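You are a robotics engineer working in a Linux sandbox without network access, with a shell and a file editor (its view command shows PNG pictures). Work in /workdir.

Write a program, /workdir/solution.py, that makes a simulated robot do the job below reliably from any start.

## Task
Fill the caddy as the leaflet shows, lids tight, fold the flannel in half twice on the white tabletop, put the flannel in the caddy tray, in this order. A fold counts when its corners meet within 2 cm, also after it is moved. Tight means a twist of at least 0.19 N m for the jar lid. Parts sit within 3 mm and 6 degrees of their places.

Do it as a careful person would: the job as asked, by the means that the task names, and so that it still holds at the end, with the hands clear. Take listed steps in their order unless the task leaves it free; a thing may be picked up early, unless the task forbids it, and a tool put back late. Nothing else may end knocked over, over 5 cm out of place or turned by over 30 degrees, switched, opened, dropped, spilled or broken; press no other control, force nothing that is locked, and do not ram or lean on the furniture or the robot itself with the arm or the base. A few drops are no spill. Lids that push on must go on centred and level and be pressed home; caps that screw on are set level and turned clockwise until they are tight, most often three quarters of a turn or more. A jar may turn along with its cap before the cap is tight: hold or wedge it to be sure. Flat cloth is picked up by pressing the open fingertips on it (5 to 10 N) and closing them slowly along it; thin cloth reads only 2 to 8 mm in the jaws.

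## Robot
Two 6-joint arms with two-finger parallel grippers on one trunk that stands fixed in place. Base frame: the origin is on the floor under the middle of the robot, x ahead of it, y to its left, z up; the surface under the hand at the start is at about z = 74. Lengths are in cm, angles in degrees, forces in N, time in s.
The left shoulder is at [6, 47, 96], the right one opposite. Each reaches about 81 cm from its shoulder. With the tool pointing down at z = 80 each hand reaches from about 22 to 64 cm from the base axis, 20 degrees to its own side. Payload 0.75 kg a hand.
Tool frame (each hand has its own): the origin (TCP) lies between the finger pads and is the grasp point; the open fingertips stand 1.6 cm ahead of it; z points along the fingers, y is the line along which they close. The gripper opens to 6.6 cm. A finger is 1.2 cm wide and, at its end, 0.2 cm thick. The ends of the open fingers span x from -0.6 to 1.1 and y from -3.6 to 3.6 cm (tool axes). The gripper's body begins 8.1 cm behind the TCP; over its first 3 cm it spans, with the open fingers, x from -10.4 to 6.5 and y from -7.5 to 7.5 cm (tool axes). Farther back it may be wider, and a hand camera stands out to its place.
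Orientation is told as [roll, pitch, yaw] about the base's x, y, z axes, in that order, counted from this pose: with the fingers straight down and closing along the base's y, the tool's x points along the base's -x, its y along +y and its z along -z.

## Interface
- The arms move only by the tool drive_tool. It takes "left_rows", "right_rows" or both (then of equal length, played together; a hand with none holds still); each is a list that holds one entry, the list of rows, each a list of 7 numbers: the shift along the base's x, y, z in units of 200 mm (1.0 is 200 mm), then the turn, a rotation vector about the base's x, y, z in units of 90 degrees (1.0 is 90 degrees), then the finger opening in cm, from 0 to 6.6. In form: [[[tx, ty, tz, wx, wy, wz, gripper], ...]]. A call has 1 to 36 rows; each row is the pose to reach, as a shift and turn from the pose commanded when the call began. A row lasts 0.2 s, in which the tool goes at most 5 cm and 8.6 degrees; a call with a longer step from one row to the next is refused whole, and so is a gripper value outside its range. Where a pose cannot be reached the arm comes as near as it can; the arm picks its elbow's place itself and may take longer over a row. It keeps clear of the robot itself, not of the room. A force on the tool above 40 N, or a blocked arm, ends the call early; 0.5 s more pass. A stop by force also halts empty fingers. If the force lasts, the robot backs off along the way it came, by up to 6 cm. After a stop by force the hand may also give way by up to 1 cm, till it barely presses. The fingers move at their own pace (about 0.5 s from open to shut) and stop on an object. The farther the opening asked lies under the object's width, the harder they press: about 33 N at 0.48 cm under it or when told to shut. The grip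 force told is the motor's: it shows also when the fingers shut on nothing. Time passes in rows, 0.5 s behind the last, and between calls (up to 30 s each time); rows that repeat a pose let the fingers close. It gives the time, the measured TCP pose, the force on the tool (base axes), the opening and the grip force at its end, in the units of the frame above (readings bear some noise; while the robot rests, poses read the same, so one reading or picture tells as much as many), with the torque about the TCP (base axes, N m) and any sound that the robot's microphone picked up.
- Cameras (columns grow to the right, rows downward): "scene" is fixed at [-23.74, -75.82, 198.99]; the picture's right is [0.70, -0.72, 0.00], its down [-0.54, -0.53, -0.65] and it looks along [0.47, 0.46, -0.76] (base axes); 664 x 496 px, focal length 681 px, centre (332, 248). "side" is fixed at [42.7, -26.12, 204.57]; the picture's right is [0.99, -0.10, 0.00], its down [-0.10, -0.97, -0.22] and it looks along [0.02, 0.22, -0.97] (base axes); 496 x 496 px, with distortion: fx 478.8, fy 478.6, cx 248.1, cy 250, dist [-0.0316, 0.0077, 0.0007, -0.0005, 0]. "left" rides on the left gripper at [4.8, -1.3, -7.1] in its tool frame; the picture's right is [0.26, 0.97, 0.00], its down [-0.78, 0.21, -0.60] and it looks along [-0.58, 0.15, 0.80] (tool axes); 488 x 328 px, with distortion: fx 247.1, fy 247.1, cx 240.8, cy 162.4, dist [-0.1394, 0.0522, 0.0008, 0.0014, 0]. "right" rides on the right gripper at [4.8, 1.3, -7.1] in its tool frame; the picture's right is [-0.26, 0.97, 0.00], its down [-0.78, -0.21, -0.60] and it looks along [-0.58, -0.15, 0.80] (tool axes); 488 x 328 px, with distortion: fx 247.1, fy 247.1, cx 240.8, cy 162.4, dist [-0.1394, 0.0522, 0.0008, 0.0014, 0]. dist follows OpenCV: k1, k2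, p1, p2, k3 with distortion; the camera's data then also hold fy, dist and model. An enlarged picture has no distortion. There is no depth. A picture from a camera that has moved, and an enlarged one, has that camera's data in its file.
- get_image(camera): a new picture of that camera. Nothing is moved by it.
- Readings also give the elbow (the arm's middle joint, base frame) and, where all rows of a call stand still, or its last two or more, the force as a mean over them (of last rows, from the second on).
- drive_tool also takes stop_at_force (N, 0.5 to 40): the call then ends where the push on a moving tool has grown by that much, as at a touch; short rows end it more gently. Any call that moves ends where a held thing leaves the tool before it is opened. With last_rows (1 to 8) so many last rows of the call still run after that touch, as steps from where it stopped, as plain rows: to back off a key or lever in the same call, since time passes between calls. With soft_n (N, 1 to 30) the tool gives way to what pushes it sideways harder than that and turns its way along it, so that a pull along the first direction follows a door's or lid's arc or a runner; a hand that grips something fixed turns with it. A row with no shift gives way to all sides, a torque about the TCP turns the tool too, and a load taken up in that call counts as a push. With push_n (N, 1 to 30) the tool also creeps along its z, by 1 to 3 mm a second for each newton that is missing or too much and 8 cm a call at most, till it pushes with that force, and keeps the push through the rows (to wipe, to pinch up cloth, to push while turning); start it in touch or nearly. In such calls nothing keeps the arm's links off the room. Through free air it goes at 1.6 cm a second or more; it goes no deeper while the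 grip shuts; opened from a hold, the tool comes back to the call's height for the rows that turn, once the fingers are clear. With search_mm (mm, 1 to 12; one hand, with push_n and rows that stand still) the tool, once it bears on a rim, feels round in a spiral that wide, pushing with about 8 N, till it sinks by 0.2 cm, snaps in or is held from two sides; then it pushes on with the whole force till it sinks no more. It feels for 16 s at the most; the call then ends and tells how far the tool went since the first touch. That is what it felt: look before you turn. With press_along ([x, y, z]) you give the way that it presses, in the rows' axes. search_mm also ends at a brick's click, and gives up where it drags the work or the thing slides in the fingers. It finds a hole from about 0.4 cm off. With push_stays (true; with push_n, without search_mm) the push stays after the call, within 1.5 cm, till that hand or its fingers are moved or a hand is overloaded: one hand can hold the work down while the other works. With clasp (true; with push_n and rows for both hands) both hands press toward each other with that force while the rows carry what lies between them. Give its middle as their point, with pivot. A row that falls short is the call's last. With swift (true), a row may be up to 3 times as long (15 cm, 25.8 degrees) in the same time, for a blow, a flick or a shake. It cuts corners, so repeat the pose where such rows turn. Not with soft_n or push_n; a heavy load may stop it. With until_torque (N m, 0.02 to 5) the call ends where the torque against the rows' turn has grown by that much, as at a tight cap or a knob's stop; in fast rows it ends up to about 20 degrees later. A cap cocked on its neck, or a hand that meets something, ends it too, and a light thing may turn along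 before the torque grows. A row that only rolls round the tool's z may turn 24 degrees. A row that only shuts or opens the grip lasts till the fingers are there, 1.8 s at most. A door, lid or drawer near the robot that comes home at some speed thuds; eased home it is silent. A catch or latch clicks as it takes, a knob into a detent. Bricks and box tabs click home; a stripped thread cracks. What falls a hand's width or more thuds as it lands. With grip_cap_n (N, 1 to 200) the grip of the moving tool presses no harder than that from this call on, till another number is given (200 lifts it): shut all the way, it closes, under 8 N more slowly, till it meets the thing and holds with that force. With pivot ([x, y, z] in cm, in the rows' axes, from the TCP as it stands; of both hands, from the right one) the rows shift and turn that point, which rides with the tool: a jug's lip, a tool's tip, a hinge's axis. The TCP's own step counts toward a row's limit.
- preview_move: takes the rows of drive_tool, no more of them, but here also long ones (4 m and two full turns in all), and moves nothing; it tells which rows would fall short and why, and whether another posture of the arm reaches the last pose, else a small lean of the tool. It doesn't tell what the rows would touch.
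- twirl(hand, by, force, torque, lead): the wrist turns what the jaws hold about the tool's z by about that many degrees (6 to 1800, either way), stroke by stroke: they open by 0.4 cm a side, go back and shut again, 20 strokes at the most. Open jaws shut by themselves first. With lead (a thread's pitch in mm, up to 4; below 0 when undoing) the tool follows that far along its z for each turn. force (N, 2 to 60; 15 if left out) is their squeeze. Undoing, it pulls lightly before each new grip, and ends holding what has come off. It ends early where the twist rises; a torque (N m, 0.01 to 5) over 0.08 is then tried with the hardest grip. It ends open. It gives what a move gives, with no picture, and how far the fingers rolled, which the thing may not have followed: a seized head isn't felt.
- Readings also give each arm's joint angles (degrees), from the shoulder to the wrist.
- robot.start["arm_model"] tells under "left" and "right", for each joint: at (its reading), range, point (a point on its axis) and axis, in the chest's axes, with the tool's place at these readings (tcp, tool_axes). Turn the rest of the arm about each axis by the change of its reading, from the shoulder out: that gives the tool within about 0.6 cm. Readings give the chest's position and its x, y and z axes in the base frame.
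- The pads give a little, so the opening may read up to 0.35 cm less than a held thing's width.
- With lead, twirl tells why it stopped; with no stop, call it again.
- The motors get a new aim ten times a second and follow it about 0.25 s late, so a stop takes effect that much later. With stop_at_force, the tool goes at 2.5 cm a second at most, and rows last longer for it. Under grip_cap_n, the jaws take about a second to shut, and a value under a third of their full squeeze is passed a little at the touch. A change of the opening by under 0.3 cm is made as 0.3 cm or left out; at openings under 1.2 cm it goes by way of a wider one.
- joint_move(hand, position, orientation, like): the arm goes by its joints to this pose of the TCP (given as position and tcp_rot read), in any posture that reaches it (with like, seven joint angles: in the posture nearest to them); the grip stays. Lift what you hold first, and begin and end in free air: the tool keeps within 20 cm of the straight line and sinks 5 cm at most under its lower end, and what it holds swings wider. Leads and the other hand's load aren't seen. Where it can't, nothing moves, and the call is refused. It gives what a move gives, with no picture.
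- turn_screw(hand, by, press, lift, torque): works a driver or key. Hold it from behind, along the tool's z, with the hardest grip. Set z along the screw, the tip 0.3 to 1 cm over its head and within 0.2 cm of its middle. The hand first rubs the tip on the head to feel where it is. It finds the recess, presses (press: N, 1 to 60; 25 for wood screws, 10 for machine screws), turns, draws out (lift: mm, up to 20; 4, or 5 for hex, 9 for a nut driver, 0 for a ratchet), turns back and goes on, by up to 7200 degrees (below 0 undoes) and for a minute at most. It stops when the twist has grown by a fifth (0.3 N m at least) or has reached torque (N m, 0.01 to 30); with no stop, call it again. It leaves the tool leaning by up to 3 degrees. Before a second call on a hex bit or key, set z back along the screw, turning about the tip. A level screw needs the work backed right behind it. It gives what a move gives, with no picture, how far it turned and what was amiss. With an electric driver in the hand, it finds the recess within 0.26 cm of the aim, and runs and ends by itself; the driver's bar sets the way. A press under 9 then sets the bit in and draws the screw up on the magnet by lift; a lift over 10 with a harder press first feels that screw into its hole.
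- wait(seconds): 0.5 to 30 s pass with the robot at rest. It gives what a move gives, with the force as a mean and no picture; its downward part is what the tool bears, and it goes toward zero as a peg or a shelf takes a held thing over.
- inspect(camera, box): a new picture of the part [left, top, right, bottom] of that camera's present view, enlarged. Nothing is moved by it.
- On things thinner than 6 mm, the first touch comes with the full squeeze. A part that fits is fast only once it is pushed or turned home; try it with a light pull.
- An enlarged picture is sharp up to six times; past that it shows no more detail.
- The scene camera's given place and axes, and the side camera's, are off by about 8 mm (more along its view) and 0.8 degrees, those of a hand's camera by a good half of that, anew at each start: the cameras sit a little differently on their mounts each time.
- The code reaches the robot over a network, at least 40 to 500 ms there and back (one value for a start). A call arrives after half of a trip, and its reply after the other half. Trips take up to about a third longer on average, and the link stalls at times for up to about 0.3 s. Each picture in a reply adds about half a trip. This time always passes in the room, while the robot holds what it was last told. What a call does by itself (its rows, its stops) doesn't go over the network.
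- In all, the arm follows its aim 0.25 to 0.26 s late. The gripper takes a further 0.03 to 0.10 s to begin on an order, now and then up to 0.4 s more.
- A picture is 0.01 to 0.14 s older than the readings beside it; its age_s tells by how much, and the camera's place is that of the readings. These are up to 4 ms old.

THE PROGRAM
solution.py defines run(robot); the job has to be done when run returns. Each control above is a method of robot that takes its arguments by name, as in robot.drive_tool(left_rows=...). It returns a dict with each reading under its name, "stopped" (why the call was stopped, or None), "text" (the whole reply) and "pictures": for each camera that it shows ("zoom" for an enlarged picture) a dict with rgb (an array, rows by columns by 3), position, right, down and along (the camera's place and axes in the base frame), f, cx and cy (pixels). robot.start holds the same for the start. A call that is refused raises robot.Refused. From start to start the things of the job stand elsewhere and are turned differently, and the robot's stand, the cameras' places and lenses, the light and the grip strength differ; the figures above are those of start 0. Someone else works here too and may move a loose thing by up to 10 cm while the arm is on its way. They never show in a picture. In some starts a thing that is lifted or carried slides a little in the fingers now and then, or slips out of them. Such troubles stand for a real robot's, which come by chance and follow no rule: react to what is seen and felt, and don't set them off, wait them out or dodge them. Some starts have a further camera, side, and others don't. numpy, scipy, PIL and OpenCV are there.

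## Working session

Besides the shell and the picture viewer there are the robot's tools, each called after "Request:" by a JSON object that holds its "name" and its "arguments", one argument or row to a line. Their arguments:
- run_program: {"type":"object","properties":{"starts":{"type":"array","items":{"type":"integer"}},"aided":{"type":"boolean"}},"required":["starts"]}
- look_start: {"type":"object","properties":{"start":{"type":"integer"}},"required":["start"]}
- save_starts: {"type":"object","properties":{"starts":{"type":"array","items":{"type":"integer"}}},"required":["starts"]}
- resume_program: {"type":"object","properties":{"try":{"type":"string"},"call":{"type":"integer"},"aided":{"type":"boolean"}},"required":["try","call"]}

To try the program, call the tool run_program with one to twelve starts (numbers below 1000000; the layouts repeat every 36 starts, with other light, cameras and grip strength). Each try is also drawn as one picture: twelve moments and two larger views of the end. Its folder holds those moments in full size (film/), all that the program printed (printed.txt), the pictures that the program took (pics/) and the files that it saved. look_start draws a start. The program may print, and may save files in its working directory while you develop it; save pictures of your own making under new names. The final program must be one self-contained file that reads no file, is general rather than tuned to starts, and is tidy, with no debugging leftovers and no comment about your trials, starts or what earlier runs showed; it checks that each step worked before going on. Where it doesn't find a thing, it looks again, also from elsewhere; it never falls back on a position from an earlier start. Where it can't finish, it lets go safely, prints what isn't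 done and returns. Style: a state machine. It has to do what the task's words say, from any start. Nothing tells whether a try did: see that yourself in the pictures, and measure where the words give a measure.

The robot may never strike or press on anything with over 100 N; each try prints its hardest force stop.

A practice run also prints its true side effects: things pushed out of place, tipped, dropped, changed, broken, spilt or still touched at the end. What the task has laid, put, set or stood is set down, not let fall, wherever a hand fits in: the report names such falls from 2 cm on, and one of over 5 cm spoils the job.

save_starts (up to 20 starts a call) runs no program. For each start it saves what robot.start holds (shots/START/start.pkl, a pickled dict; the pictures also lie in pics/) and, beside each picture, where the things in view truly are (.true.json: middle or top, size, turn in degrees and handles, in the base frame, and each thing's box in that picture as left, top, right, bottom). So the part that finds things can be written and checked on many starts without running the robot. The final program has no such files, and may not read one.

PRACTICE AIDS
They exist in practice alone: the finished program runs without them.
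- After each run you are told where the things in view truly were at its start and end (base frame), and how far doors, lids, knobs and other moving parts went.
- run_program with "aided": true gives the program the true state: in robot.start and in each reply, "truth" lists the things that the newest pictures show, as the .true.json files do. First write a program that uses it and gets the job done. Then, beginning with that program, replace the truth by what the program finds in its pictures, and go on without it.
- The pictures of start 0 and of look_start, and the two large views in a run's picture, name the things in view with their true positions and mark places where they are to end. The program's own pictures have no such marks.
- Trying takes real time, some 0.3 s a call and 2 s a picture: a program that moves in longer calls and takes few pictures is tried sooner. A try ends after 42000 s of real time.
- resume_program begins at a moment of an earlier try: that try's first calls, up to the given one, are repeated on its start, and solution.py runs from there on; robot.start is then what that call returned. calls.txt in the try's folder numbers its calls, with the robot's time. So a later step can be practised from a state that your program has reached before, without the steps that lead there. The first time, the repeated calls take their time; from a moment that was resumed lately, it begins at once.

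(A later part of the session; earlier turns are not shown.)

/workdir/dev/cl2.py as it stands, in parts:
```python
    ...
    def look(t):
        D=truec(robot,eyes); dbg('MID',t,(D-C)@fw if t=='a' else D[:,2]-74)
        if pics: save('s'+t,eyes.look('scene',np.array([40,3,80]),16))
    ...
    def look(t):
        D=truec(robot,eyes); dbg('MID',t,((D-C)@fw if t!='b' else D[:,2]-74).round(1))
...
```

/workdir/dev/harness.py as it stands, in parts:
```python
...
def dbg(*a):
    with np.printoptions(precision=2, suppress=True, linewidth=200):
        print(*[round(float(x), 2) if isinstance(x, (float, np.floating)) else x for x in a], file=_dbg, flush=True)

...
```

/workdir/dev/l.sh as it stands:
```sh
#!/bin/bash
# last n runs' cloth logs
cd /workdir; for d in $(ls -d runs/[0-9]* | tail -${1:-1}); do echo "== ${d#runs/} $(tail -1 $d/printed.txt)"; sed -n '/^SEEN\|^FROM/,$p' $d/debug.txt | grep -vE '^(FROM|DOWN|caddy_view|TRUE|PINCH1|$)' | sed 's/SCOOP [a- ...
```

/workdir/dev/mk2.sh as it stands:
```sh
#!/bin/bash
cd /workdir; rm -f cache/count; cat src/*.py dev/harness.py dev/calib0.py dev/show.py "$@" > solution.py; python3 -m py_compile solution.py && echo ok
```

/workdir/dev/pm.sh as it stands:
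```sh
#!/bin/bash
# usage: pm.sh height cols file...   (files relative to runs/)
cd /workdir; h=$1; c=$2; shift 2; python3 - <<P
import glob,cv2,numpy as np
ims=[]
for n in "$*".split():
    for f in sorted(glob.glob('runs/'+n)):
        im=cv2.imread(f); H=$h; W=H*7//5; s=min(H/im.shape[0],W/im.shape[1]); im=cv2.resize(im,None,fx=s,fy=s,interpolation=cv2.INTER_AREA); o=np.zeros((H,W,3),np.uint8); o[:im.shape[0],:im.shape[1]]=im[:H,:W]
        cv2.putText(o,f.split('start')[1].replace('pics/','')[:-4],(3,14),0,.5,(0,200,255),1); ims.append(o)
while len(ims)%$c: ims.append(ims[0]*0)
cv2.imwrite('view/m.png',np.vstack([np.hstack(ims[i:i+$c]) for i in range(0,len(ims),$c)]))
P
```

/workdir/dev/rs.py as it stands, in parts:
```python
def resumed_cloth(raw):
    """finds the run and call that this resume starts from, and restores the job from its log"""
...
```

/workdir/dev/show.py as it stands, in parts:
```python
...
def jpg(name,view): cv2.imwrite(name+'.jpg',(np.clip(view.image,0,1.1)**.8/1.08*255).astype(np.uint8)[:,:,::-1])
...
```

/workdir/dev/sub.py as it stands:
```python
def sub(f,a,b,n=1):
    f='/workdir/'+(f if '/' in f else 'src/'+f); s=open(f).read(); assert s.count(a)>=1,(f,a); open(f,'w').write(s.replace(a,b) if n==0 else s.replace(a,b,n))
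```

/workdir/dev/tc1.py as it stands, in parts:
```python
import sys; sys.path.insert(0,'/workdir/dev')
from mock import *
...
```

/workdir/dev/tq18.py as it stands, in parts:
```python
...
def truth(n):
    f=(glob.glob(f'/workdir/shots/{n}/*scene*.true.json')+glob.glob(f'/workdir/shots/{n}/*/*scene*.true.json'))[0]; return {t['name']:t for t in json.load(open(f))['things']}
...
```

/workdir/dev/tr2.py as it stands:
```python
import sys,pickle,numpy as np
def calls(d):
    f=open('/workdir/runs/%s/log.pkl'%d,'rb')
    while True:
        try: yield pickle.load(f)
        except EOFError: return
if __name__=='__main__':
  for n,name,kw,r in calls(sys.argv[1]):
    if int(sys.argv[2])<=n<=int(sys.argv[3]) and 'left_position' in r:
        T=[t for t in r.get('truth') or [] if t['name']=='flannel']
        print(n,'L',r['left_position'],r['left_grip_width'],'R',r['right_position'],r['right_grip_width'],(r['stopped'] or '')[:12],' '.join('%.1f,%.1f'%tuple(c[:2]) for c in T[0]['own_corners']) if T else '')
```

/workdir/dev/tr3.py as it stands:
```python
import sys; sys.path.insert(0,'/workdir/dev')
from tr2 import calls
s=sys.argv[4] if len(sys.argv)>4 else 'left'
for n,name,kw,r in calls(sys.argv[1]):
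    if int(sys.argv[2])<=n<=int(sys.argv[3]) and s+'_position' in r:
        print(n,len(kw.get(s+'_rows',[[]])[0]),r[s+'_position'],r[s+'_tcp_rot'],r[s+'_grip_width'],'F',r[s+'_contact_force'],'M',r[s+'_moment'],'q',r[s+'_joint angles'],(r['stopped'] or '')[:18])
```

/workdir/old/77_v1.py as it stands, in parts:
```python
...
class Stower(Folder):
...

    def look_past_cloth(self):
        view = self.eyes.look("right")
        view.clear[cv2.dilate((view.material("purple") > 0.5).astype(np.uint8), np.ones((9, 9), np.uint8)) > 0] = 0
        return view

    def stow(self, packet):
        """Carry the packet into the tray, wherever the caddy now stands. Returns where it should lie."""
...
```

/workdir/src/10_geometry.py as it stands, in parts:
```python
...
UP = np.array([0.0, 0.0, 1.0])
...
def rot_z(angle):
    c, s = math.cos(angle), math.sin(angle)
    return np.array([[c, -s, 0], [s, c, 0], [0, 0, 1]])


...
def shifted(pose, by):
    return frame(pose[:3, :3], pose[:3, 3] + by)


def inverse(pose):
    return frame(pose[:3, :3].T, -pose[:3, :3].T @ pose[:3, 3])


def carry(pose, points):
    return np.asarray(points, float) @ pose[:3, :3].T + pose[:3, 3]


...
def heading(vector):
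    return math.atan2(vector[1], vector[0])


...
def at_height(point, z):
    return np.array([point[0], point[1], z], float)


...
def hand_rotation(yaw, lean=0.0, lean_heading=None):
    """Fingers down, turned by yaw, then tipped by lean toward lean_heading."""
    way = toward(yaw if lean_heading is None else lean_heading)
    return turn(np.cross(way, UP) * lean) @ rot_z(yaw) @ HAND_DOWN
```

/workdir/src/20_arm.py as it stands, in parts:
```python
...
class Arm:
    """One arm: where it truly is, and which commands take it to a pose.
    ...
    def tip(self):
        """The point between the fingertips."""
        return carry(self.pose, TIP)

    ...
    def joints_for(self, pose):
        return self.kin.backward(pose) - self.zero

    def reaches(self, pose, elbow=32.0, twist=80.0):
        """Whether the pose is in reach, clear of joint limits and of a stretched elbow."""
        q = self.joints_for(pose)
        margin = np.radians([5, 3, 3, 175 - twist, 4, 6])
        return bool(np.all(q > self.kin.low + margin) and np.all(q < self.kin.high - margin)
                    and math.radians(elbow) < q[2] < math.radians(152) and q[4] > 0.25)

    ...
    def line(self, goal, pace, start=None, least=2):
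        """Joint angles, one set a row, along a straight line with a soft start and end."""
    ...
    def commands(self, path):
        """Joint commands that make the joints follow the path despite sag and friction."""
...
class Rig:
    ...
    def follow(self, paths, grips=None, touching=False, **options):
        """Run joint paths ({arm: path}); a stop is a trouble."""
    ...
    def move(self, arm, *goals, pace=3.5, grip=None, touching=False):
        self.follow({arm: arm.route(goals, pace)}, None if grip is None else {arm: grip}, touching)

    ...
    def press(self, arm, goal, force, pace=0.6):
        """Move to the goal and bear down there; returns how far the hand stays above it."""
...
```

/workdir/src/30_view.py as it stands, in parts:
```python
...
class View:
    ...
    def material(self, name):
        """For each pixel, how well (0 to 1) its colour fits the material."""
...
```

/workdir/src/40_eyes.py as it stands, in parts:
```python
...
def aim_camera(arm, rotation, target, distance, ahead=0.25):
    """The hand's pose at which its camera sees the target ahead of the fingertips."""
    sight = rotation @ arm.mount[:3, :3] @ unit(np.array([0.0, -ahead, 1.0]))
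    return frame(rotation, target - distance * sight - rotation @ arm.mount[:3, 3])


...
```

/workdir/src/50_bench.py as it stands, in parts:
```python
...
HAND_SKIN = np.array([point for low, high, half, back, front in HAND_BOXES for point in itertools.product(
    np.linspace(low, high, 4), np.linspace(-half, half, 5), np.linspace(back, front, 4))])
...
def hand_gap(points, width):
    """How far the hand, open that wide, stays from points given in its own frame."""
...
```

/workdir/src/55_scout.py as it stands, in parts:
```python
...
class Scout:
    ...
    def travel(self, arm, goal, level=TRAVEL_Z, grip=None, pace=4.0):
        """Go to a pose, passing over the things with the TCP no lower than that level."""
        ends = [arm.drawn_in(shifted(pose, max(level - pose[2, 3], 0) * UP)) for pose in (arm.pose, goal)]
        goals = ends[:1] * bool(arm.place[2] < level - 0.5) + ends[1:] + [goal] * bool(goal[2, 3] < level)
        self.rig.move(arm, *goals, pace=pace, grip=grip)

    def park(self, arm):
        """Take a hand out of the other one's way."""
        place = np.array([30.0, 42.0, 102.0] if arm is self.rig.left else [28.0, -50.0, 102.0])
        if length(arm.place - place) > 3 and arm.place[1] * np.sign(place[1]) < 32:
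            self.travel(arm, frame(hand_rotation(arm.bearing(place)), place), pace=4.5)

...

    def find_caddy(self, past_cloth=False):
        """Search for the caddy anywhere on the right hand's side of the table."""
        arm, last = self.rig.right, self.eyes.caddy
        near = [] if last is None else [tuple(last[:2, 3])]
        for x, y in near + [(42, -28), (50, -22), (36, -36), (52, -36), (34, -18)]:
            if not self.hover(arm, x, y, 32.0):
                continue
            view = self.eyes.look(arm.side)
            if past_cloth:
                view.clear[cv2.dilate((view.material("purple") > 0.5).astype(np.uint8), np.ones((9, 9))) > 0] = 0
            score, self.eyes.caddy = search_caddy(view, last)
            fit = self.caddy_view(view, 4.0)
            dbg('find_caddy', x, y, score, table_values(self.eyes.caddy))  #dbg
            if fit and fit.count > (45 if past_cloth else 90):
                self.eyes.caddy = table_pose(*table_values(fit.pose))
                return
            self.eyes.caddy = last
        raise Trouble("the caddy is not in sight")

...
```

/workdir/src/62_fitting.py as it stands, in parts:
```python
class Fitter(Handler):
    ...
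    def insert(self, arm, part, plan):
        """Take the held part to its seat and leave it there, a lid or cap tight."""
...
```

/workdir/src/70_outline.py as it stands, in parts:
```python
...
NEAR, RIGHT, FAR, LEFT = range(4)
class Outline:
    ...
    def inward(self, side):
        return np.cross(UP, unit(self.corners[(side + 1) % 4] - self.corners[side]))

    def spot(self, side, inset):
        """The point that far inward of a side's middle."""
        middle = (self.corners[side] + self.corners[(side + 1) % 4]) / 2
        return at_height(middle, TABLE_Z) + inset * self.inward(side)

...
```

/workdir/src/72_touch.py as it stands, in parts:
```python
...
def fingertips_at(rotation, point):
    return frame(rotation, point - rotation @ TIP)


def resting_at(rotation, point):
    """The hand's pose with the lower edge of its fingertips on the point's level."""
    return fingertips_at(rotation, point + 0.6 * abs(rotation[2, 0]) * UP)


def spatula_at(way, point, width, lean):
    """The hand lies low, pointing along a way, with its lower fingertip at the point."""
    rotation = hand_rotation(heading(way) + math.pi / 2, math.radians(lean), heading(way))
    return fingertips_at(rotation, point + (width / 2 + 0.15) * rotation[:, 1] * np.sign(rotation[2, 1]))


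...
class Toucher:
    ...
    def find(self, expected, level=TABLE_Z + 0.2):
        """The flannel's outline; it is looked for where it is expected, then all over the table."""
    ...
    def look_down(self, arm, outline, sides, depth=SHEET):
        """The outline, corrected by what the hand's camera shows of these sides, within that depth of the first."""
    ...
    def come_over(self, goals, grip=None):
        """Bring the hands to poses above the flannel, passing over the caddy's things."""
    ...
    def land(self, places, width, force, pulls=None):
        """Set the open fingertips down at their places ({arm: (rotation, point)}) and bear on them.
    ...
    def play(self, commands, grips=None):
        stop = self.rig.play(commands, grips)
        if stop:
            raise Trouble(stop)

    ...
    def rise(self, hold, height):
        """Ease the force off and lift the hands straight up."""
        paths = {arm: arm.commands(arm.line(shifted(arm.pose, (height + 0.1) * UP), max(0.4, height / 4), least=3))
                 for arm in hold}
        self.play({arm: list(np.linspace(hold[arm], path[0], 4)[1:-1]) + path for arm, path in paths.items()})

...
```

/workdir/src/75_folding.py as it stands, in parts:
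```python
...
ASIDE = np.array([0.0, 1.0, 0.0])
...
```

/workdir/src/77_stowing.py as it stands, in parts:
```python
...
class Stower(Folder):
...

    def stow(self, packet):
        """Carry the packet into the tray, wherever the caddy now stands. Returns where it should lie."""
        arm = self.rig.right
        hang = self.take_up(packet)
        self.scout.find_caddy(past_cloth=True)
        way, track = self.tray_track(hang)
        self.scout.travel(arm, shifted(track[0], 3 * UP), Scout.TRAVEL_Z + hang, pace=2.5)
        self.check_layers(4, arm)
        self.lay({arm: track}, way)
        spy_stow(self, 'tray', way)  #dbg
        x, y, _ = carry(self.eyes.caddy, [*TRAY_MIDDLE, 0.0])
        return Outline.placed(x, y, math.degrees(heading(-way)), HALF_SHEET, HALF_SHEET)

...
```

```bash
cd /workdir && W=500 dev/l.sh 4
```

```text
== 118_start7 done
SEEN 3 2 [42.4 4.2 8. ] [15.2 14.7 14.5 14.6] [1. 0.6 0.6 1. ] true spread 0.93 x [0.2 0.2 0.1 -0.4] y [-0.1 0.2 -0.1 0.1]
SLID right [-5.9 -9.8 5.9] [0.6 -0.28 0.03]
 | scoop 0.29 pushed 0.0 0.5 0.4 -0.1 | hang 10.4 true 10.6 11.3 11.6 11.3caddy_view 4.0 0.97 86 [-0.15 -0.14 -0.11 -0.05 0.2 -0.24] [0.06 0.08 0.12 1.35 0.76 0.44]
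find_caddy 45.99 -28.56 0.23 [46.2 -28.8 -7.07]
TRAY [-1. 0.] (-1, 10, 0) | tray SPREAD 0.89 along 8.5 8.7 8.7 8.1 side 6.9 6.4 7.0 6.9 z 1.7
SEEN 24 2 [48.3 -23.7 -8.1] [15. 14.5 14.5 14.6] [1. 1. 1. 1.] true spread 0.89 x [-0. 0.2 0.2 -0.4] y [-0.1 0.4 -0.1 -0.1]
== 119_start8 done
SEEN 3 2 [44.4 2.7 15.6] [15.4 13.9 14.5 14.9] [1. 0.9 0.8 1. ] true spread 1.12 x [-0.4 0.2 0.1 0. ] y [-0.2 0.3 -0.2 0.1]
SLID right [-4.8 -9. 4.8] [0.24 -0.15 0.03]
 | scoop 0.90 pushed 1.9 2.8 2.8 2.7
TROUBLE 12 stow the fingers do not hold the flannel as meant 
SEEN 22 2 [47.1 3.5 16. ] [15.4 14.2 14.2 14.6] [1. 0.6 0.4 1. ] true spread 1.29 x [-0.7 0.3 0.2 0.2] y [-0.2 0.3 -0.3 0.2]
SLID right [-7.4 -11. 5.8] [0.11 -0. 0.03]
 | scoop 0.54 pushed -0.4 0.7 0.6 0.5 | hang 10.3 true 9.7 11.2 11.6 11.6caddy_view 4.0 0.67 16 [-0.25 0. 0.06 -0.06 -0.01 -0.56] [0.47 2. 1.95 3.95 4. 1.17]
find_caddy 40.58 -26.49 0.1 [35.4 -27.6 -78.99]
find_caddy 42 -28 0.11 [37.2 -27. -78.99]
find_caddy 50 -22 0.15 [40.8 -26.4 -78.99]
find_caddy 36 -36 0.08 [40.8 -26.4 -78.99]
find_caddy 52 -36 0.2 [40.8 -26.4 -78.99]
TRAY [-1. 0.] (-1, 10, 0) | tray SPREAD 1.30 along 6.8 7.7 7.6 7.1 side 7.9 7.1 7.7 7.8 z 1.7
SEEN 51 2 [44.9 -26.1 -82.2] [14.4 14.9 14.7 14.6] [1. 1. 1. 1.] true spread 1.30 x [-0.5 0.4 0.3 -0.2] y [-0.3 0.5 -0.1 -0.2]
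== 120_start6 done
SEEN 5 1 [48.8 5.3 -90.5] [29.9 14.9 29.6 14.8] [0.9 1. 0.8 0.3] true gaps [0.5 0.5]
F2SLID left [6.3 -2.6 -6.9] [-0.17 0.03 -0.06]
 | grip 0.25 Q -0.1 0.2 | ramp 0.23 Q -0.2 1.3SLID right [2.4 11.4 -7.8] [0.06 -0.14 -0.05]
 | clamp 0.23 Q-tip -2.4 -2.2 2.5 d 0.1 -0.3 0.2 | back E 49.4 -0.2 | seen err -0.6 -0.2 yaw 5 | laid Q-tip 0.6 -1.6 2.9 Emoved 1.0 0.7 | end SPREAD 1.14 Q-E 0.0 -0.7 0.4 Emoved 2.3 0.4
SEEN 37 2 [43.2 5.3 12.6] [15.3 14.2 14.1 14.7] [1. 0.4 0.4 0.8] true spread 1.14 x [-0.2 0.1 0.3 -0.1] y [-0.5 -0.1 0.2 0.4]
SEEN 41 2 [43.3 5.2 13. ] [14.9 14.1 15.3 14.6] [1. 1. 0.7 1. ] true spread 1.14 x [-0.2 0.1 0.3 -0.1] y [-0.5 -0.1 0.2 0.4]
SLID right [-4.5 -9.4 4.7] [0.06 -0.11 -0.05]
 | scoop 0.40 pushed 0.8 1.1 1.3 1.1 | hang 10.2 true 9.9 10.6 11.2 11.1caddy_view 4.0 0.89 83 [-0.15 0.02 -0.08 -0.2 -0.3 0.03] [0.18 0.04 0.16 0.82 1.11 0.56]
find_caddy 42.07 -29.01 0.17 [42. -28.8 -158.74]
TRAY [-1. -0.] (-1, 10, 0) | tray SPREAD 1.04 along 7.6 7.9 8.2 7.6 side 6.8 6.1 6.1 6.2 z 1.6
SEEN 62 2 [43.5 -34.3 -160.6] [14.8 15. 15.1 14.7] [1. 1. 1. 1.] true spread 1.04 x [-0.2 0. 0.4 -0.2] y [-0.5 0.2 0.2 0.1]
== 121_start10 not done: 
SEEN 5 1 [48.5 4.6 -87.5] [29.1 14.9 30.1 14.8] [0.9 1. 0.9 0.4] true gaps [0.4 0.5]
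F2SLID left [5.5 -2.6 -7.9] [-0.15 0.07 -0.08]
 | grip 0.26 Q -0.1 0.4 | ramp 0.24 Q -0.2 1.4SLID right [3.1 12.6 -6.8] [0.16 -0.13 -0. ]
 | clamp 0.24 Q-tip -2.7 -2.5 2.2 d -0.1 -0.3 0.3 | back E 49.5 -1.6 | seen err -0.0 0.1 yaw 6 | laid Q-tip 0.1 -1.9 2.6 Emoved 0.8 0.9 | end SPREAD 1.41 Q-E -0.6 -0.5 0.6 Emoved 2.0 0.7
SEEN 37 2 [42.5 4.8 14.8] [15.1 14.3 14.2 14. ] [1. 0.5 0.7 1. ] true spread 1.41 x [-0.5 -0.2 0.3 0.3] y [-0.4 0.1 0. 0.3]
SLID right [-5.1 -10.3 5.3] [0.24 -0.06 0.02]
 | scoop 0.60 pushed 0.2 0.7 1.1 1.2 | hang 10.1 true 10.2 17.1 16.9 12.2caddy_view 4.0 0.97 71 [0.02 0.05 -0.09 1.1 0.13 0.35] [0.09 0.11 0.13 1.65 1.43 0.66]
find_caddy 38.99 -30.17 0.14 [39. -30. -13.95]
TRAY [-1. -0.] (-1, 10, 0) | tray SPREAD 13.75 along 8.1 17.5 6.6 8.2 side 6.2 -3.6 4.7 6.0 z 1.2
SEEN 58 2 [46.1 -26.3 -13. ] [14. 19.6 15.5 18.7] [0.8 0.8 0.6 0.8] true spread 13.75 x [-2.1 -1.9 -3.5 7.5] y [-2.9 -2.6 -1.4 6.8]
DRAG [46.08 -26.3 -12.95] [40.13 -25.67 -13.76] [(0, 10, 1.0)]
SEEN 67 1 [42.3 -26.7 -14.2] [11.5 24.4 17.9 22. ] [0.8 0.5 0.5 0.8] true gaps [0.5 2.2]
SEEN 71 1 [42.3 -26.4 -14.6] [13.2 24. 16.4 21.3] [0.8 0.4 0.6 0.7] true gaps [0.5 2.2]
SEEN 86 1 [42.3 -26.6 -7.2] [11.2 23.7 13.8 21.4] [0.6 0.2 0.8 0.8] true gaps [0.5 2.2]
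SEEN 90 1 [42.4 -26.4 -14.3] [13.2 23.8 16.3 21.4] [0.8 0.4 0.6 0.8] true gaps [0.5 2.2]
TROUBLE 90 view_flannel the flannel's outline is not in sight 
SEEN 95 1 [42.2 -26.8 -14.8] [11.6 24.5 17.7 21.9] [0.8 0.5 0.5 0.8] true gaps [0.5 2.2]
SEEN 99 1 [42.3 -26.4 -14.3] [13.2 23.8 16.3 21.4] [0.8 0.4 0.6 0.8] true gaps [0.5 2.2]
SEEN 114 1 [42.3 -26.6 -7. ] [11.3 23.8 13.7 21.3] [0.6 0.2 0.8 0.9] true gaps [0.5 2.2]
SEEN 118 1 [42.4 -26.1 -11.4] [13.7 23.7 14.5 21.3] [0.8 0.3 0.7 0.7] true gaps [0.5 2.2]
TROUBLE 118 view_flannel the flannel's outline is not in sight 
```

```bash
cd /workdir && sed -n 1,30p src/62_fitting.py && grep -n "def look_past" -A8 src/60_handling.py; ls runs/121_start10/pics | tr '\n' ' ' | cut -c1-900; dev/pm.sh 330 3 121_start10/{end,scoop,hang,tray}.jpg 120_start6/{scoop,hang}.jpg
```

```text
class Fitter(Handler):
    """Seats the parts in the caddy, with the right hand."""

    TIGHT = 0.22
    ROLL = 24.0
    NUDGES = 0.14 * np.array([(0, 0), (0, 0), (1, 0), (-1, 0), (0, 1), (0, -1)])

    def approach(self, arm, part, plan):
        """Carry the part over its seat, wherever the caddy now stands; returns the plan that suits."""
        for _ in range(3):
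            self.bring(arm, at_height(self.bench.seat(part), TABLE_Z + 13.0 + 2.0 * (part is CAP)), plan)
            fit = self.scout.caddy_view(self.look_past(arm, part), 4.0)
            if fit:
                dbg('high', carry(fit.pose, SEATS[part]) - self.bench.seat(part), np.degrees(turn_of(fit.pose[:3, :3] @ self.eyes.caddy[:3, :3].T)))  #dbg
                self.eyes.caddy = table_pose(*table_values(fit.pose))
                return plan
            self.scout.find_caddy(lambda: self.look_past(arm, part))
            score, yaw = self.best_yaw(arm, part, self.bench.seat(part), plan.lean, self.around_seat(part))
            if score < 0:
                raise Trouble(f"the {part.name}'s seat cannot be reached with this grip")
            plan = plan._replace(place_yaw=yaw)
        raise Trouble("the caddy is not where it was")

    def refit_caddy(self, view, part):
        """The caddy's pose as a close picture shows it around the part's seat."""
        self.bench.hide_parts(view)
        about = frame(None, self.bench.seat(part))
        fit = fit_model([view], caddy_edges, lambda v: about @ nudge(v) @ inverse(about) @ self.eyes.caddy,
                        [0.2, 0.2, 0.12, 0.3, 0.3, 0.3], (8, 6, 4, 3, 2))
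        dbg('low', fit.values, fit.spread, fit.support, fit.count)  #dbg
124:    def look_past(self, arm, part):
125-        """A picture in which the held part is measured and then ruled out."""
126-        view = self.eyes.look(arm.side)
127-        self.check_hold(arm, part, view)
128-        view.hide(carry(arm.pose @ self.held, part.outline), 3)
129-        return view
130-
131-    def hand_for(self, foot, plan):
132-        """The hand's pose that stands the held part upright on that point."""
567_left.json 567_left.png 568_scene.json 568_scene.png 570_left.json 570_left.png 572_left.json 572_left.png 574_left.json 574_left.png 580_left.json 580_left.png 582_left.json 582_left.png 588_right.json 588_right.png 592_zoom.json 592_zoom.png 594_right.json 594_right.png 597_zoom.json 597_zoom.png 601_zoom.json 601_zoom.png 605_left.json 605_left.png 608_right.json 608_right.png 615_right.json 615_right.png 617_zoom.json 617_zoom.png 619_right.json 619_right.png 625_zoom.json 625_zoom.png 627_right.json 627_right.png 637_right.json 637_right.png 639_right.json 639_right.png 641_right.json 641_right.png 643_right.json 643_right.png 645_right.json 645_right.png 648_left.json 648_left.png 650_left.json 650_left.png 652_left.json 652_left.png 654_left.json 654_left.png 656_right.json 656_right.png 658_right.json 658_right.png 660_right.json 660_right.png 661_left.json 661_left.png 662_ri
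```

View /workdir/view/m.png

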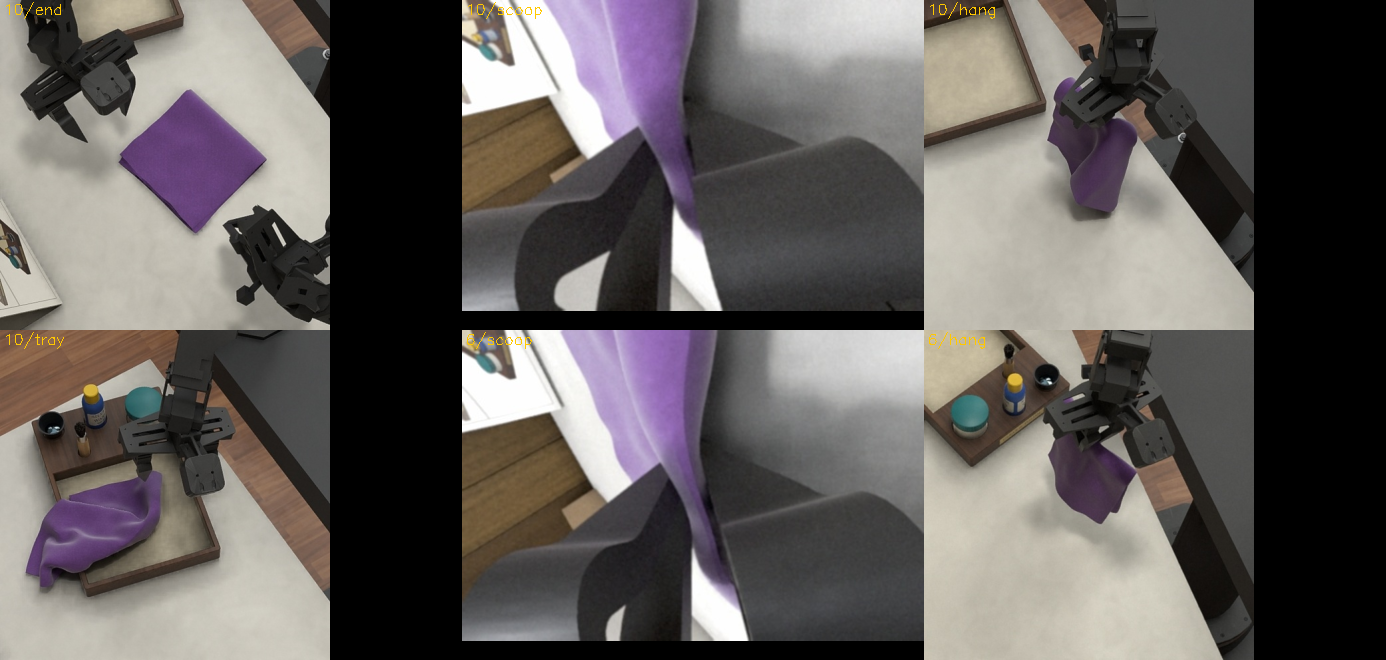

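```bash
cd /workdir && python3 - <<'E'
import sys; sys.path.insert(0,'dev')
from sub import sub
sub('55_scout.py','def find_caddy(self, past_cloth=False):','def find_caddy(self, look=None, least=90):')
sub('55_scout.py','''            view = self.eyes.look(arm.side)
            if past_cloth:
                view.clear[cv2.dilate((view.material("purple") > 0.5).astype(np.uint8), np.ones((9, 9))) > 0] = 0
''','''            view = look() if look else self.eyes.look(arm.side)
''')
sub('55_scout.py','(45 if past_cloth else 90)','least')
sub('77_stowing.py','find_caddy(past_cloth=True)','find_caddy(self.look_past_cloth, 45)')
E
grep -n "def look_past_cloth" src/77_stowing.py || python3 - <<'E'
import sys; sys.path.insert(0,'/workdir/dev')
from sub import sub
sub('77_stowing.py','    def stow(self','''    def look_past_cloth(self):
        view = self.eyes.look("right")
        view.clear[cv2.dilate((view.material("purple") > 0.5).astype(np.uint8), np.ones((9, 9), np.uint8)) > 0] = 0
        return view

    def stow(self''')
E
cat > dev/exp77.py <<'E'
def main(raw):
    robot,job=resumed_cloth(raw); F=job.folder; rig=job.rig; L,R=rig.arms; eyes=job.eyes
    packet=F.find(job.flannel,74.4); way,across=packet.inward(NEAR),packet.inward(LEFT)
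    F.come_over({R:spatula_at(way,packet.spot(NEAR,1)+14*UP,5,24)},5.0)
    packet=F.look_down(R,packet,(NEAR,LEFT)); way,across=packet.inward(NEAR),packet.inward(LEFT)
    target=packet.spot(NEAR,2.5)+.7*UP-2*across
    P=aim_camera(L,hand_rotation(heading(across)+math.pi,math.radians(32),heading(across)),target,22,0.3)
    dbg('cam',(P@L.mount)[:3,3],P[:3,3],L.reaches(P,20,170))
    job.scout.travel(L,shifted(P,max(77.5-P[2,3],0)*UP),grip=6.6)
    def snap(n):
        jpg(n,eyes.look('left',target,5.5)); jpg('r'+n,eyes.look('right')); return np.array(robot.truth['flannel']['own_corners'])
    C0=snap('k0'); u=np.argsort(-C0[:,2])
    w,lean=Arm.OPEN,54
    pose=lambda d,z,w=w,lean=lean: spatula_at(way,at_height(packet.spot(NEAR,d),z),w,lean)
    rig.move(R,pose(-1,82,w,48),pose(-1,75.2),grip=w)
    rig.follow({R:R.line(pose(-1,74.6),1.0,least=3)}); rig.press(R,pose(-1,73.85),4.0,.3); level=R.lowest; d0=-1
    for i,d in enumerate((1.0,1.8,2.6,3.5,4.5)):
        rig.play({R:R.commands([R.joints_for(pose(x,level)) for x in np.linspace(d0,d,4)[1:]])}); d0=d
        C=snap('k%d'%(i+1)); dbg(d,'lag',(R.place-pose(d,level)[:3,3])@way,'h',R.lowest-level,'moved',((C-C0)@way)[u])
    for i,parts in enumerate((np.linspace(1,.25,7)[1:],np.array([.125,0,0,0]))):
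        rig.play({R:R.commands([R.joints_for(pose(d,level+.45-.3*p,p*w,49+(lean-49)*p)) for p in parts])},{R:parts*w})
        C=snap('k%d'%(i+6)); dbg('w',R.width,'moved',((C-C0)@way)[u])
E
dev/mk2.sh dev/rs.py dev/exp77.py
```

```text
ok
```

Request:
{"name": "resume_program", "arguments": {
  "try": "102_start8",
  "call": 462,
  "aided": true
}}

```text
start 8: the program ran to its end; ended at 784 s after 33 calls; force stops 0; side effects: flannel is still touched; picture: runs/122_start8/film.png
truly, at the start (base frame, cm): caddy middle [41.1, -26.3, 75.5], turned -78.0 degrees; soaking jar middle [27.4, 19.5, 76.8], turned 53.0 degrees; ring sieve middle [46.1, 43.5, 76.3], turned 17.0 degrees; silver wash bottle middle [34.7, 32.5, 78.5], turned -56.0 degrees; eye loupe middle [42.1, 53.4, 76.2], turned 174.0 degrees; ring brush middle [36.4, 43.3, 78.5], turned -117.0 degrees; jar lid middle [45.3, 26.1, 74.7], turned 38.0 degrees; bottle cap middle [29.3, 11.3, 75.0], turned 155.0 degrees; flannel middle [48.2, 4.5, 74.2], its own corners [[31.9, 17.2, 74.1], [34.9, -11.2, 74.3], [64.5, -8.3, 74.1], [61.6, 20.2, 74.1]], 96% lying open; white tabletop top [56.2, 7.5, 74.0], turned -90.0 degrees; caddy tray top [45.6, -25.4, 74.8], turned -78.0 degrees
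truly, at the end (base frame, cm): caddy middle [41.1, -26.3, 75.5], turned -78.0 degrees; soaking jar middle [30.0, -22.0, 77.6], turned -114.0 degrees; silver wash bottle middle [29.5, -29.5, 79.3], turned -109.0 degrees; eye loupe middle [30.9, -35.9, 77.0], turned 56.0 degrees; ring brush middle [35.0, -31.6, 79.3], turned -140.0 degrees; jar lid middle [30.0, -22.0, 80.0], turned 165.0 degrees; bottle cap middle [29.5, -29.4, 83.5], turned 136.0 degrees; flannel middle [47.2, 3.0, 74.5], its own corners [[55.8, -1.7, 74.1], [55.2, -2.1, 75.0], [55.9, -1.5, 74.5], [55.9, -2.0, 74.3]], 26% lying open; white tabletop top [56.2, 7.5, 74.0], turned -90.0 degrees; caddy tray top [45.6, -25.4, 74.8], turned -78.0 degrees; leaflet middle [77.7, -6.1, 87.3], turned -92.0 degrees
```

```bash
cd /workdir && d=$(ls runs | tail -1); tail -9 runs/$d/debug.txt; dev/pm.sh 300 4 $d/k{0,1,2,3,4,5,6,7}.jpg $d/rk{2,4,5,6}.jpg
```

```text
DOWN right [0.5  0.   0.88 0.69] [0.12 0.06 0.39 0.32]
cam [39.99  8.41 96.09] [38.37  8.19 86.77] True
1.0 lag -0.87 h 0.05 moved [0. 0. 0. 0.]
1.8 lag -0.95 h 0.06 moved [0. 0. 0. 0.]
2.6 lag -0.97 h 0.01 moved [0.39 0.39 0.29 0.39]
3.5 lag -1.04 h 0.03 moved [1.09 1.09 0.99 1.09]
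4.5 lag -0.98 h 0.03 moved [2.11 2.11 2.08 2.11]
w 1.66 moved [2.81 2.81 2.71 2.81]
w 0.45 moved [2.33 2.62 2.52 2.62]
```

View /workdir/view/m.png

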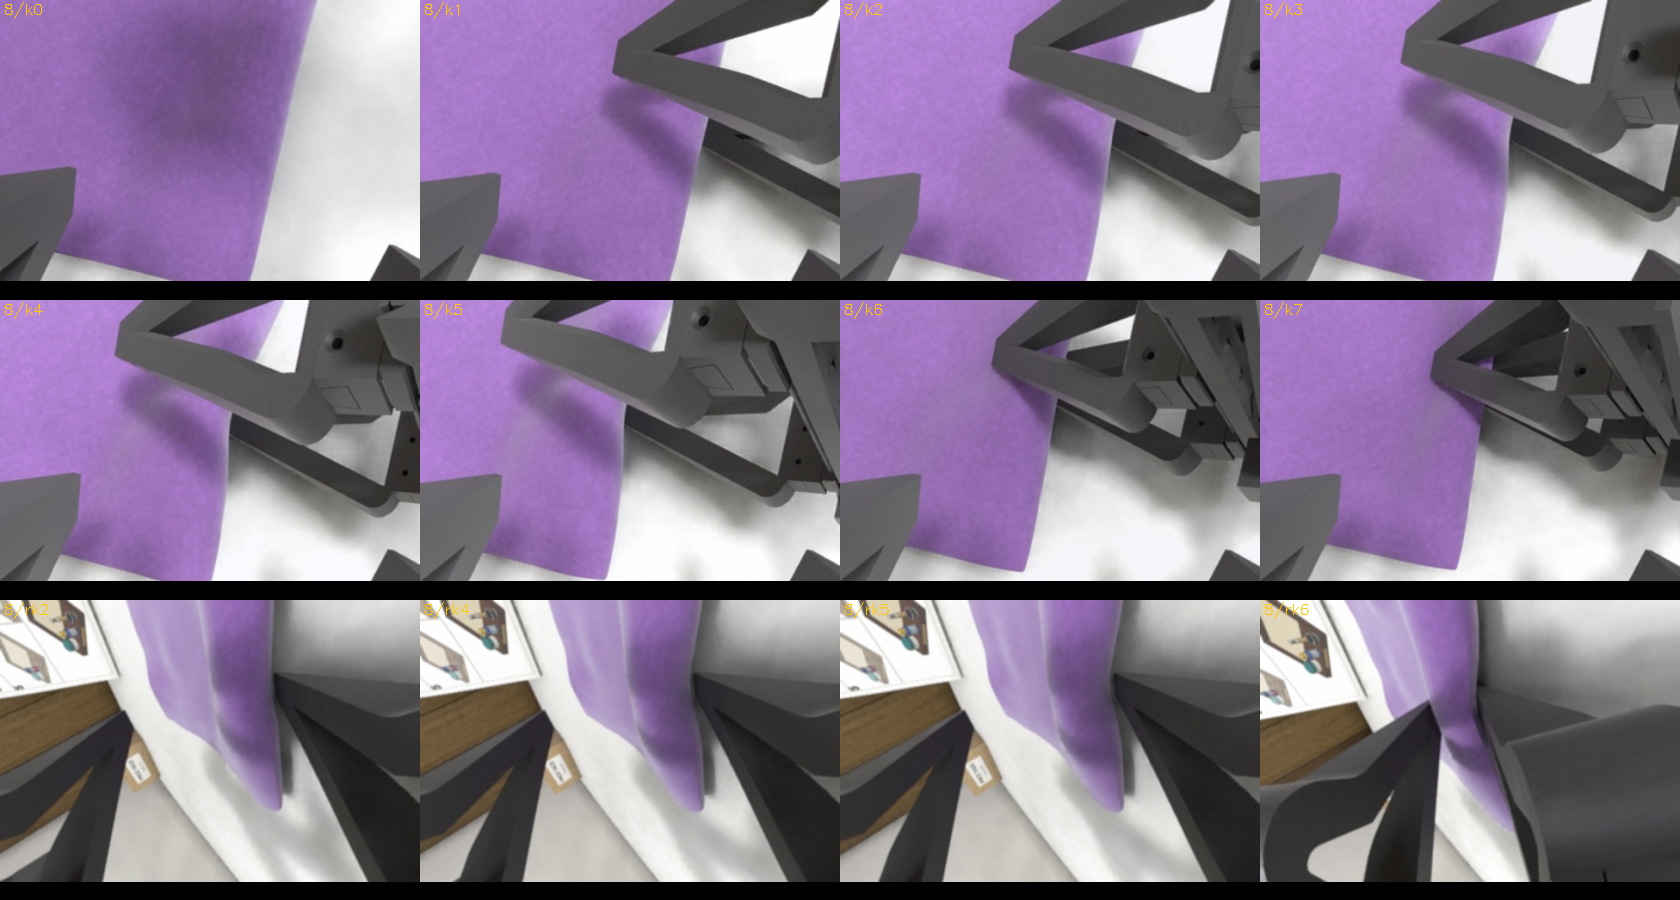

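```bash
cd /workdir && python3 dev/tr3.py 121_start10 42 56 right | cut -c1-75; echo; python3 dev/tr3.py 119_start8 28 48 right | cut -c1-75; dev/pm.sh 400 3 121_start10/pics/{615,619}_right.png 121_start10/pics/617_zoom.png 120_start6/hang.jpg 118_start7/scoop.jpg 119_start8/scoop.jpg
```

```text
42 3 [35.69, 1.79, 78.37] [-55.3, -1.5, 100.7] 6.6 F [-2.8, -9.4, 5.2] M [-
43 5 [35.66, 2.14, 78.02] [-55.7, -1.4, 101.3] 6.56 F [-2.8, -5.9, 8.3] M [
44 16 [40.72, 3.46, 78.0] [-55.3, -1.7, 101.3] 6.6 F [-5.1, -10.3, 5.3] M [
45 10 [39.16, 2.84, 75.64] [-50.1, -1.2, 101.1] 0.6 F [-0.2, -5.6, 4.1] M [
47 23 [33.22, -1.88, 92.74] [-10.8, 0.9, 99.6] 0.56 F [-2.1, -0.5, -4.7] M 
49 17 [31.98, -31.34, 105.86] [-2.0, 0.6, 11.4] 0.24 F [7.6, 5.7, 1.9] M [0
51 16 [53.05, -29.39, 92.34] [-10.1, 1.1, 72.4] 0.24 F [1.6, 1.0, 2.6] M [0
52 2 [52.93, -29.39, 92.13] [-10.1, 1.1, 72.7] 0.24 F [13.4, 6.4, -1.0] M [
53 24 [38.48, -25.71, 77.57] [-10.2, 0.5, 73.4] 0.28 F [6.8, 4.7, -4.1] M [
54 7 [36.2, -25.24, 78.04] [-10.2, 0.8, 73.9] 6.02 F [6.6, 5.0, -4.8] M [-0
55 7 [34.66, -25.0, 84.9] [-10.3, 1.1, 73.8] 6.02 F [-0.7, -1.4, -6.8] M [0

28 6 [38.92, 2.98, 77.81] [-54.4, -3.5, 107.1] 6.56 F [-4.4, -3.5, 9.4] M [
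29 16 [44.11, 4.35, 77.92] [-54.2, -3.4, 107.0] 6.59 F [-7.4, -11.0, 5.8] M
30 10 [42.6, 3.74, 75.72] [-49.6, -3.7, 106.5] 0.54 F [0.1, 1.0, 2.1] M [-0
32 24 [37.82, -1.38, 92.9] [-12.4, -1.1, 103.0] 0.35 F [-8.0, -11.9, -2.4] 
34 16 [34.06, -26.41, 105.63] [-0.8, -2.1, 11.9] 0.32 F [7.3, 5.5, 1.2] M [
36 2 [35.44, -27.99, 105.59] [-0.8, -2.1, 11.5] 0.32 F [-7.9, -4.0, -3.5] M
38 3 [43.01, -21.82, 105.37] [-0.9, -2.1, 11.7] 0.32 F [-7.5, -6.4, -4.8] M
40 6 [29.42, -36.03, 105.61] [-1.1, -2.5, 11.7] 0.32 F [5.3, 2.2, 2.4] M [0
42 5 [45.34, -36.09, 105.49] [-1.5, -1.8, 11.4] 0.32 F [-9.2, -3.2, -4.6] M
44 8 [48.4, -38.31, 92.73] [-11.2, -2.7, 8.6] 0.32 F [1.2, -0.4, 3.8] M [0.
45 2 [48.41, -38.15, 92.52] [-11.2, -2.8, 8.7] 0.32 F [-3.3, -0.5, 2.2] M [
46 24 [45.37, -23.12, 77.82] [-10.0, -3.4, 8.9] 0.32 F [-6.3, -6.3, 7.1] M 
47 7 [44.33, -20.43, 77.79] [-10.1, -2.4, 8.8] 5.98 F [-7.0, -4.9, 1.5] M [
48 7 [43.9, -18.85, 84.6] [-10.1, -2.0, 8.7] 5.98 F [0.0, 0.5, -5.2] M [0.0
```

View /workdir/view/m.png

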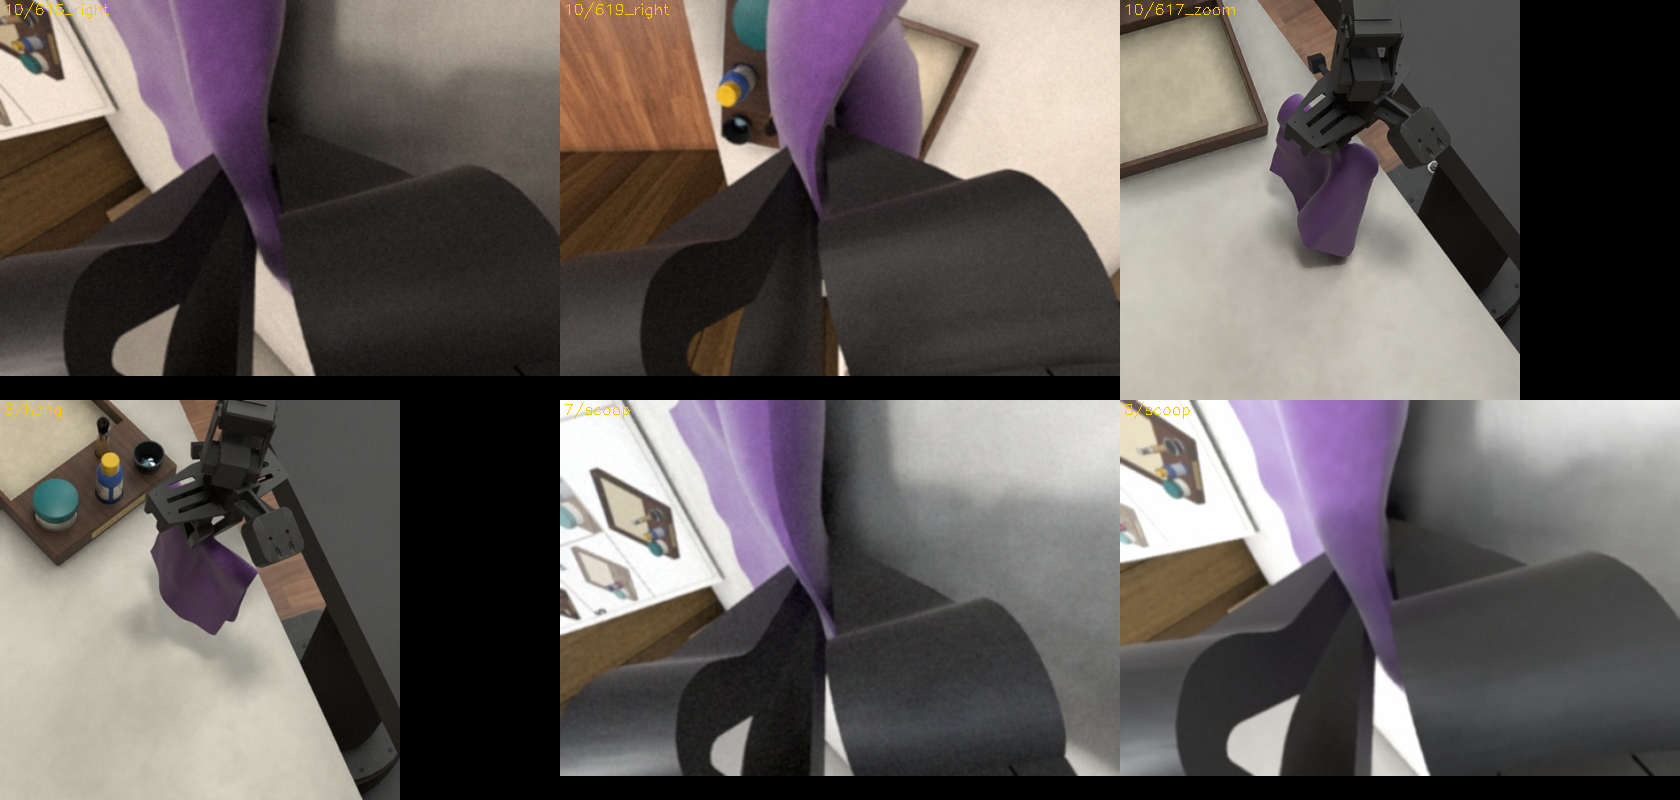

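```bash
cd /workdir && cat > dev/exp79.py <<'E'
def main(raw):
    robot,job=resumed_cloth(raw); F=job.folder; rig=job.rig; L,R=rig.arms; eyes=job.eyes
    packet=F.find(job.flannel,74.4); way,across=packet.inward(NEAR),packet.inward(LEFT)
    rot=hand_rotation(heading(way),math.radians(30),heading(across-0.5*way))@rot_z(math.pi/2)
    rot=hand_rotation(heading(across),math.radians(30),heading(across-0.6*way))
    spot=packet.spot(LEFT,2.2)+3.0*way
    F.come_over({R:spatula_at(way,packet.spot(NEAR,1)+14*UP,5,24),L:resting_at(rot,spot+14*UP+3*way-4*across)},5.0)
    packet=F.look_down(R,packet,(NEAR,LEFT)); way,across=packet.inward(NEAR),packet.inward(LEFT); spot=packet.spot(LEFT,2.2)+3.0*way
    def snap(n):
        jpg(n,eyes.look('left')); jpg('r'+n,eyes.look('right')); return np.array(robot.truth['flannel']['own_corners'])
    w,lean=Arm.OPEN,54
    pose=lambda d,z,w=w,lean=lean: spatula_at(way,at_height(packet.spot(NEAR,d),z),w,lean)
    rig.move(R,pose(-1,82,w,48),pose(-1,75.2),grip=w)
    dbg('gap',hand_gap(carry(inverse(pose(4.5,74))@resting_at(rot,spot),HAND_SKIN),w))
    hold,_=F.land({L:(rot,spot+.4*UP)},4.0,3.0)
    C0=snap('k0'); u=np.argsort(-C0[:,2])
    rig.follow({R:R.line(pose(-1,74.6),1.0,least=3)}); rig.press(R,pose(-1,73.85),4.0,.3); level=R.lowest; d0=-1
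    for i,d in enumerate((1.8,2.6,3.5,4.5,5.5)):
        rig.play({R:R.commands([R.joints_for(pose(x,level)) for x in np.linspace(d0,d,4+3*(i==0))[1:]])}); d0=d
        C=snap('k%d'%(i+1)); dbg(d,'lag',(R.place-pose(d,level)[:3,3])@way,'h',R.lowest-level,'moved',((C-C0)@way)[u])
    d+=(R.place-pose(d,level)[:3,3])@way
    for i,parts in enumerate((np.linspace(1,.25,7)[1:],np.array([.125,0,0,0]))):
        rig.play({R:R.commands([R.joints_for(pose(d,level+.45-.3*p,p*w,49+(lean-49)*p)) for p in parts])},{R:parts*w})
        C=snap('k%d'%(i+6)); dbg('w',R.width,'moved',((C-C0)@way)[u])
    F.rise(hold,5); job.scout.park(L)
    rig.move(R,shifted(R.pose,3*UP-1.5*way),fingertips_at(hand_rotation(heading(way)+math.pi/2,math.radians(10),heading(way)),at_height(R.tip,91)-7*way-6*ASIDE),pace=1.5)
    C=snap('k8'); dbg('hang',R.width,R.tip[2]-C[u,2])
E
dev/mk2.sh dev/rs.py dev/exp79.py
```

```text
ok
```

Request:
{"name": "resume_program", "arguments": {
  "try": "102_start8",
  "call": 462,
  "aided": true
}}

```text
start 8: the program ran to its end; ended at 794 s after 41 calls; force stops 0; side effects: flannel is still touched; picture: runs/123_start8/film.png
truly, at the start (base frame, cm): caddy middle [41.1, -26.3, 75.5], turned -78.0 degrees; soaking jar middle [27.4, 19.5, 76.8], turned 53.0 degrees; ring sieve middle [46.1, 43.5, 76.3], turned 17.0 degrees; silver wash bottle middle [34.7, 32.5, 78.5], turned -56.0 degrees; eye loupe middle [42.1, 53.4, 76.2], turned 174.0 degrees; ring brush middle [36.4, 43.3, 78.5], turned -117.0 degrees; jar lid middle [45.3, 26.1, 74.7], turned 38.0 degrees; bottle cap middle [29.3, 11.3, 75.0], turned 155.0 degrees; flannel middle [48.2, 4.5, 74.2], its own corners [[31.9, 17.2, 74.1], [34.9, -11.2, 74.3], [64.5,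 -8.3, 74.1], [61.6, 20.2, 74.1]], 96% lying open; white tabletop top [56.2, 7.5, 74.0], turned -90.0 degrees; caddy tray top [45.6, -25.4, 74.8], turned -78.0 degrees
truly, at the end (base frame, cm): caddy middle [41.1, -26.3, 75.5], turned -78.0 degrees; soaking jar middle [30.0, -22.0, 77.6], turned -114.0 degrees; silver wash bottle middle [29.5, -29.5, 79.3], turned -109.0 degrees; eye loupe middle [30.9, -35.9, 77.0], turned 56.0 degrees; ring brush middle [35.0, -31.6, 79.3], turned -140.0 degrees; jar lid middle [30.0, -22.0, 80.0], turned 165.0 degrees; bottle cap middle [29.5, -29.4, 83.5], turned 136.0 degrees; flannel middle [37.0, -6.6, 88.4], its own corners [[36.6, -11.3, 80.7], [39.2, -12.6, 82.2], [38.3, -11.6, 81.2], [37.0, -11.5, 80.8]], 8% lying open; white tabletop top [56.2, 7.5, 74.0], turned -90.0 degrees; caddy tray top [45.6, -25.4, 74.8], turned -78.0 degrees; leaflet middle [77.7, -6.1, 87.3], turned -92.0 degrees
```

```bash
cd /workdir && d=$(ls runs | tail -1); tail -10 runs/$d/debug.txt; dev/pm.sh 280 4 $d/k{0,3,5,7}.jpg $d/rk{1,2,3,4,5,6,7,8}.jpg
```

```text
DOWN right [0.5  0.   0.88 0.69] [0.1  0.04 0.37 0.31]
gap 3.9
1.8 lag -0.24 h 0.01 moved [0.1 0.  0.  0. ]
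2.6 lag -0.39 h 0.0 moved [0. 0. 0. 0.]
3.5 lag 0.06 h 0.02 moved [0.19 0.1  0.17 0.07]
4.5 lag -0.22 h 0.0 moved [0.17 0.07 0.17 0.07]
5.5 lag -0.02 h 0.02 moved [0.39 0.29 0.29 0.29]
w 1.63 moved [0.7  0.61 0.61 0.51]
w 0.35 moved [0.7  0.61 0.61 0.51]
hang 0.29 [ 8.76  9.76 10.16 10.26]
```

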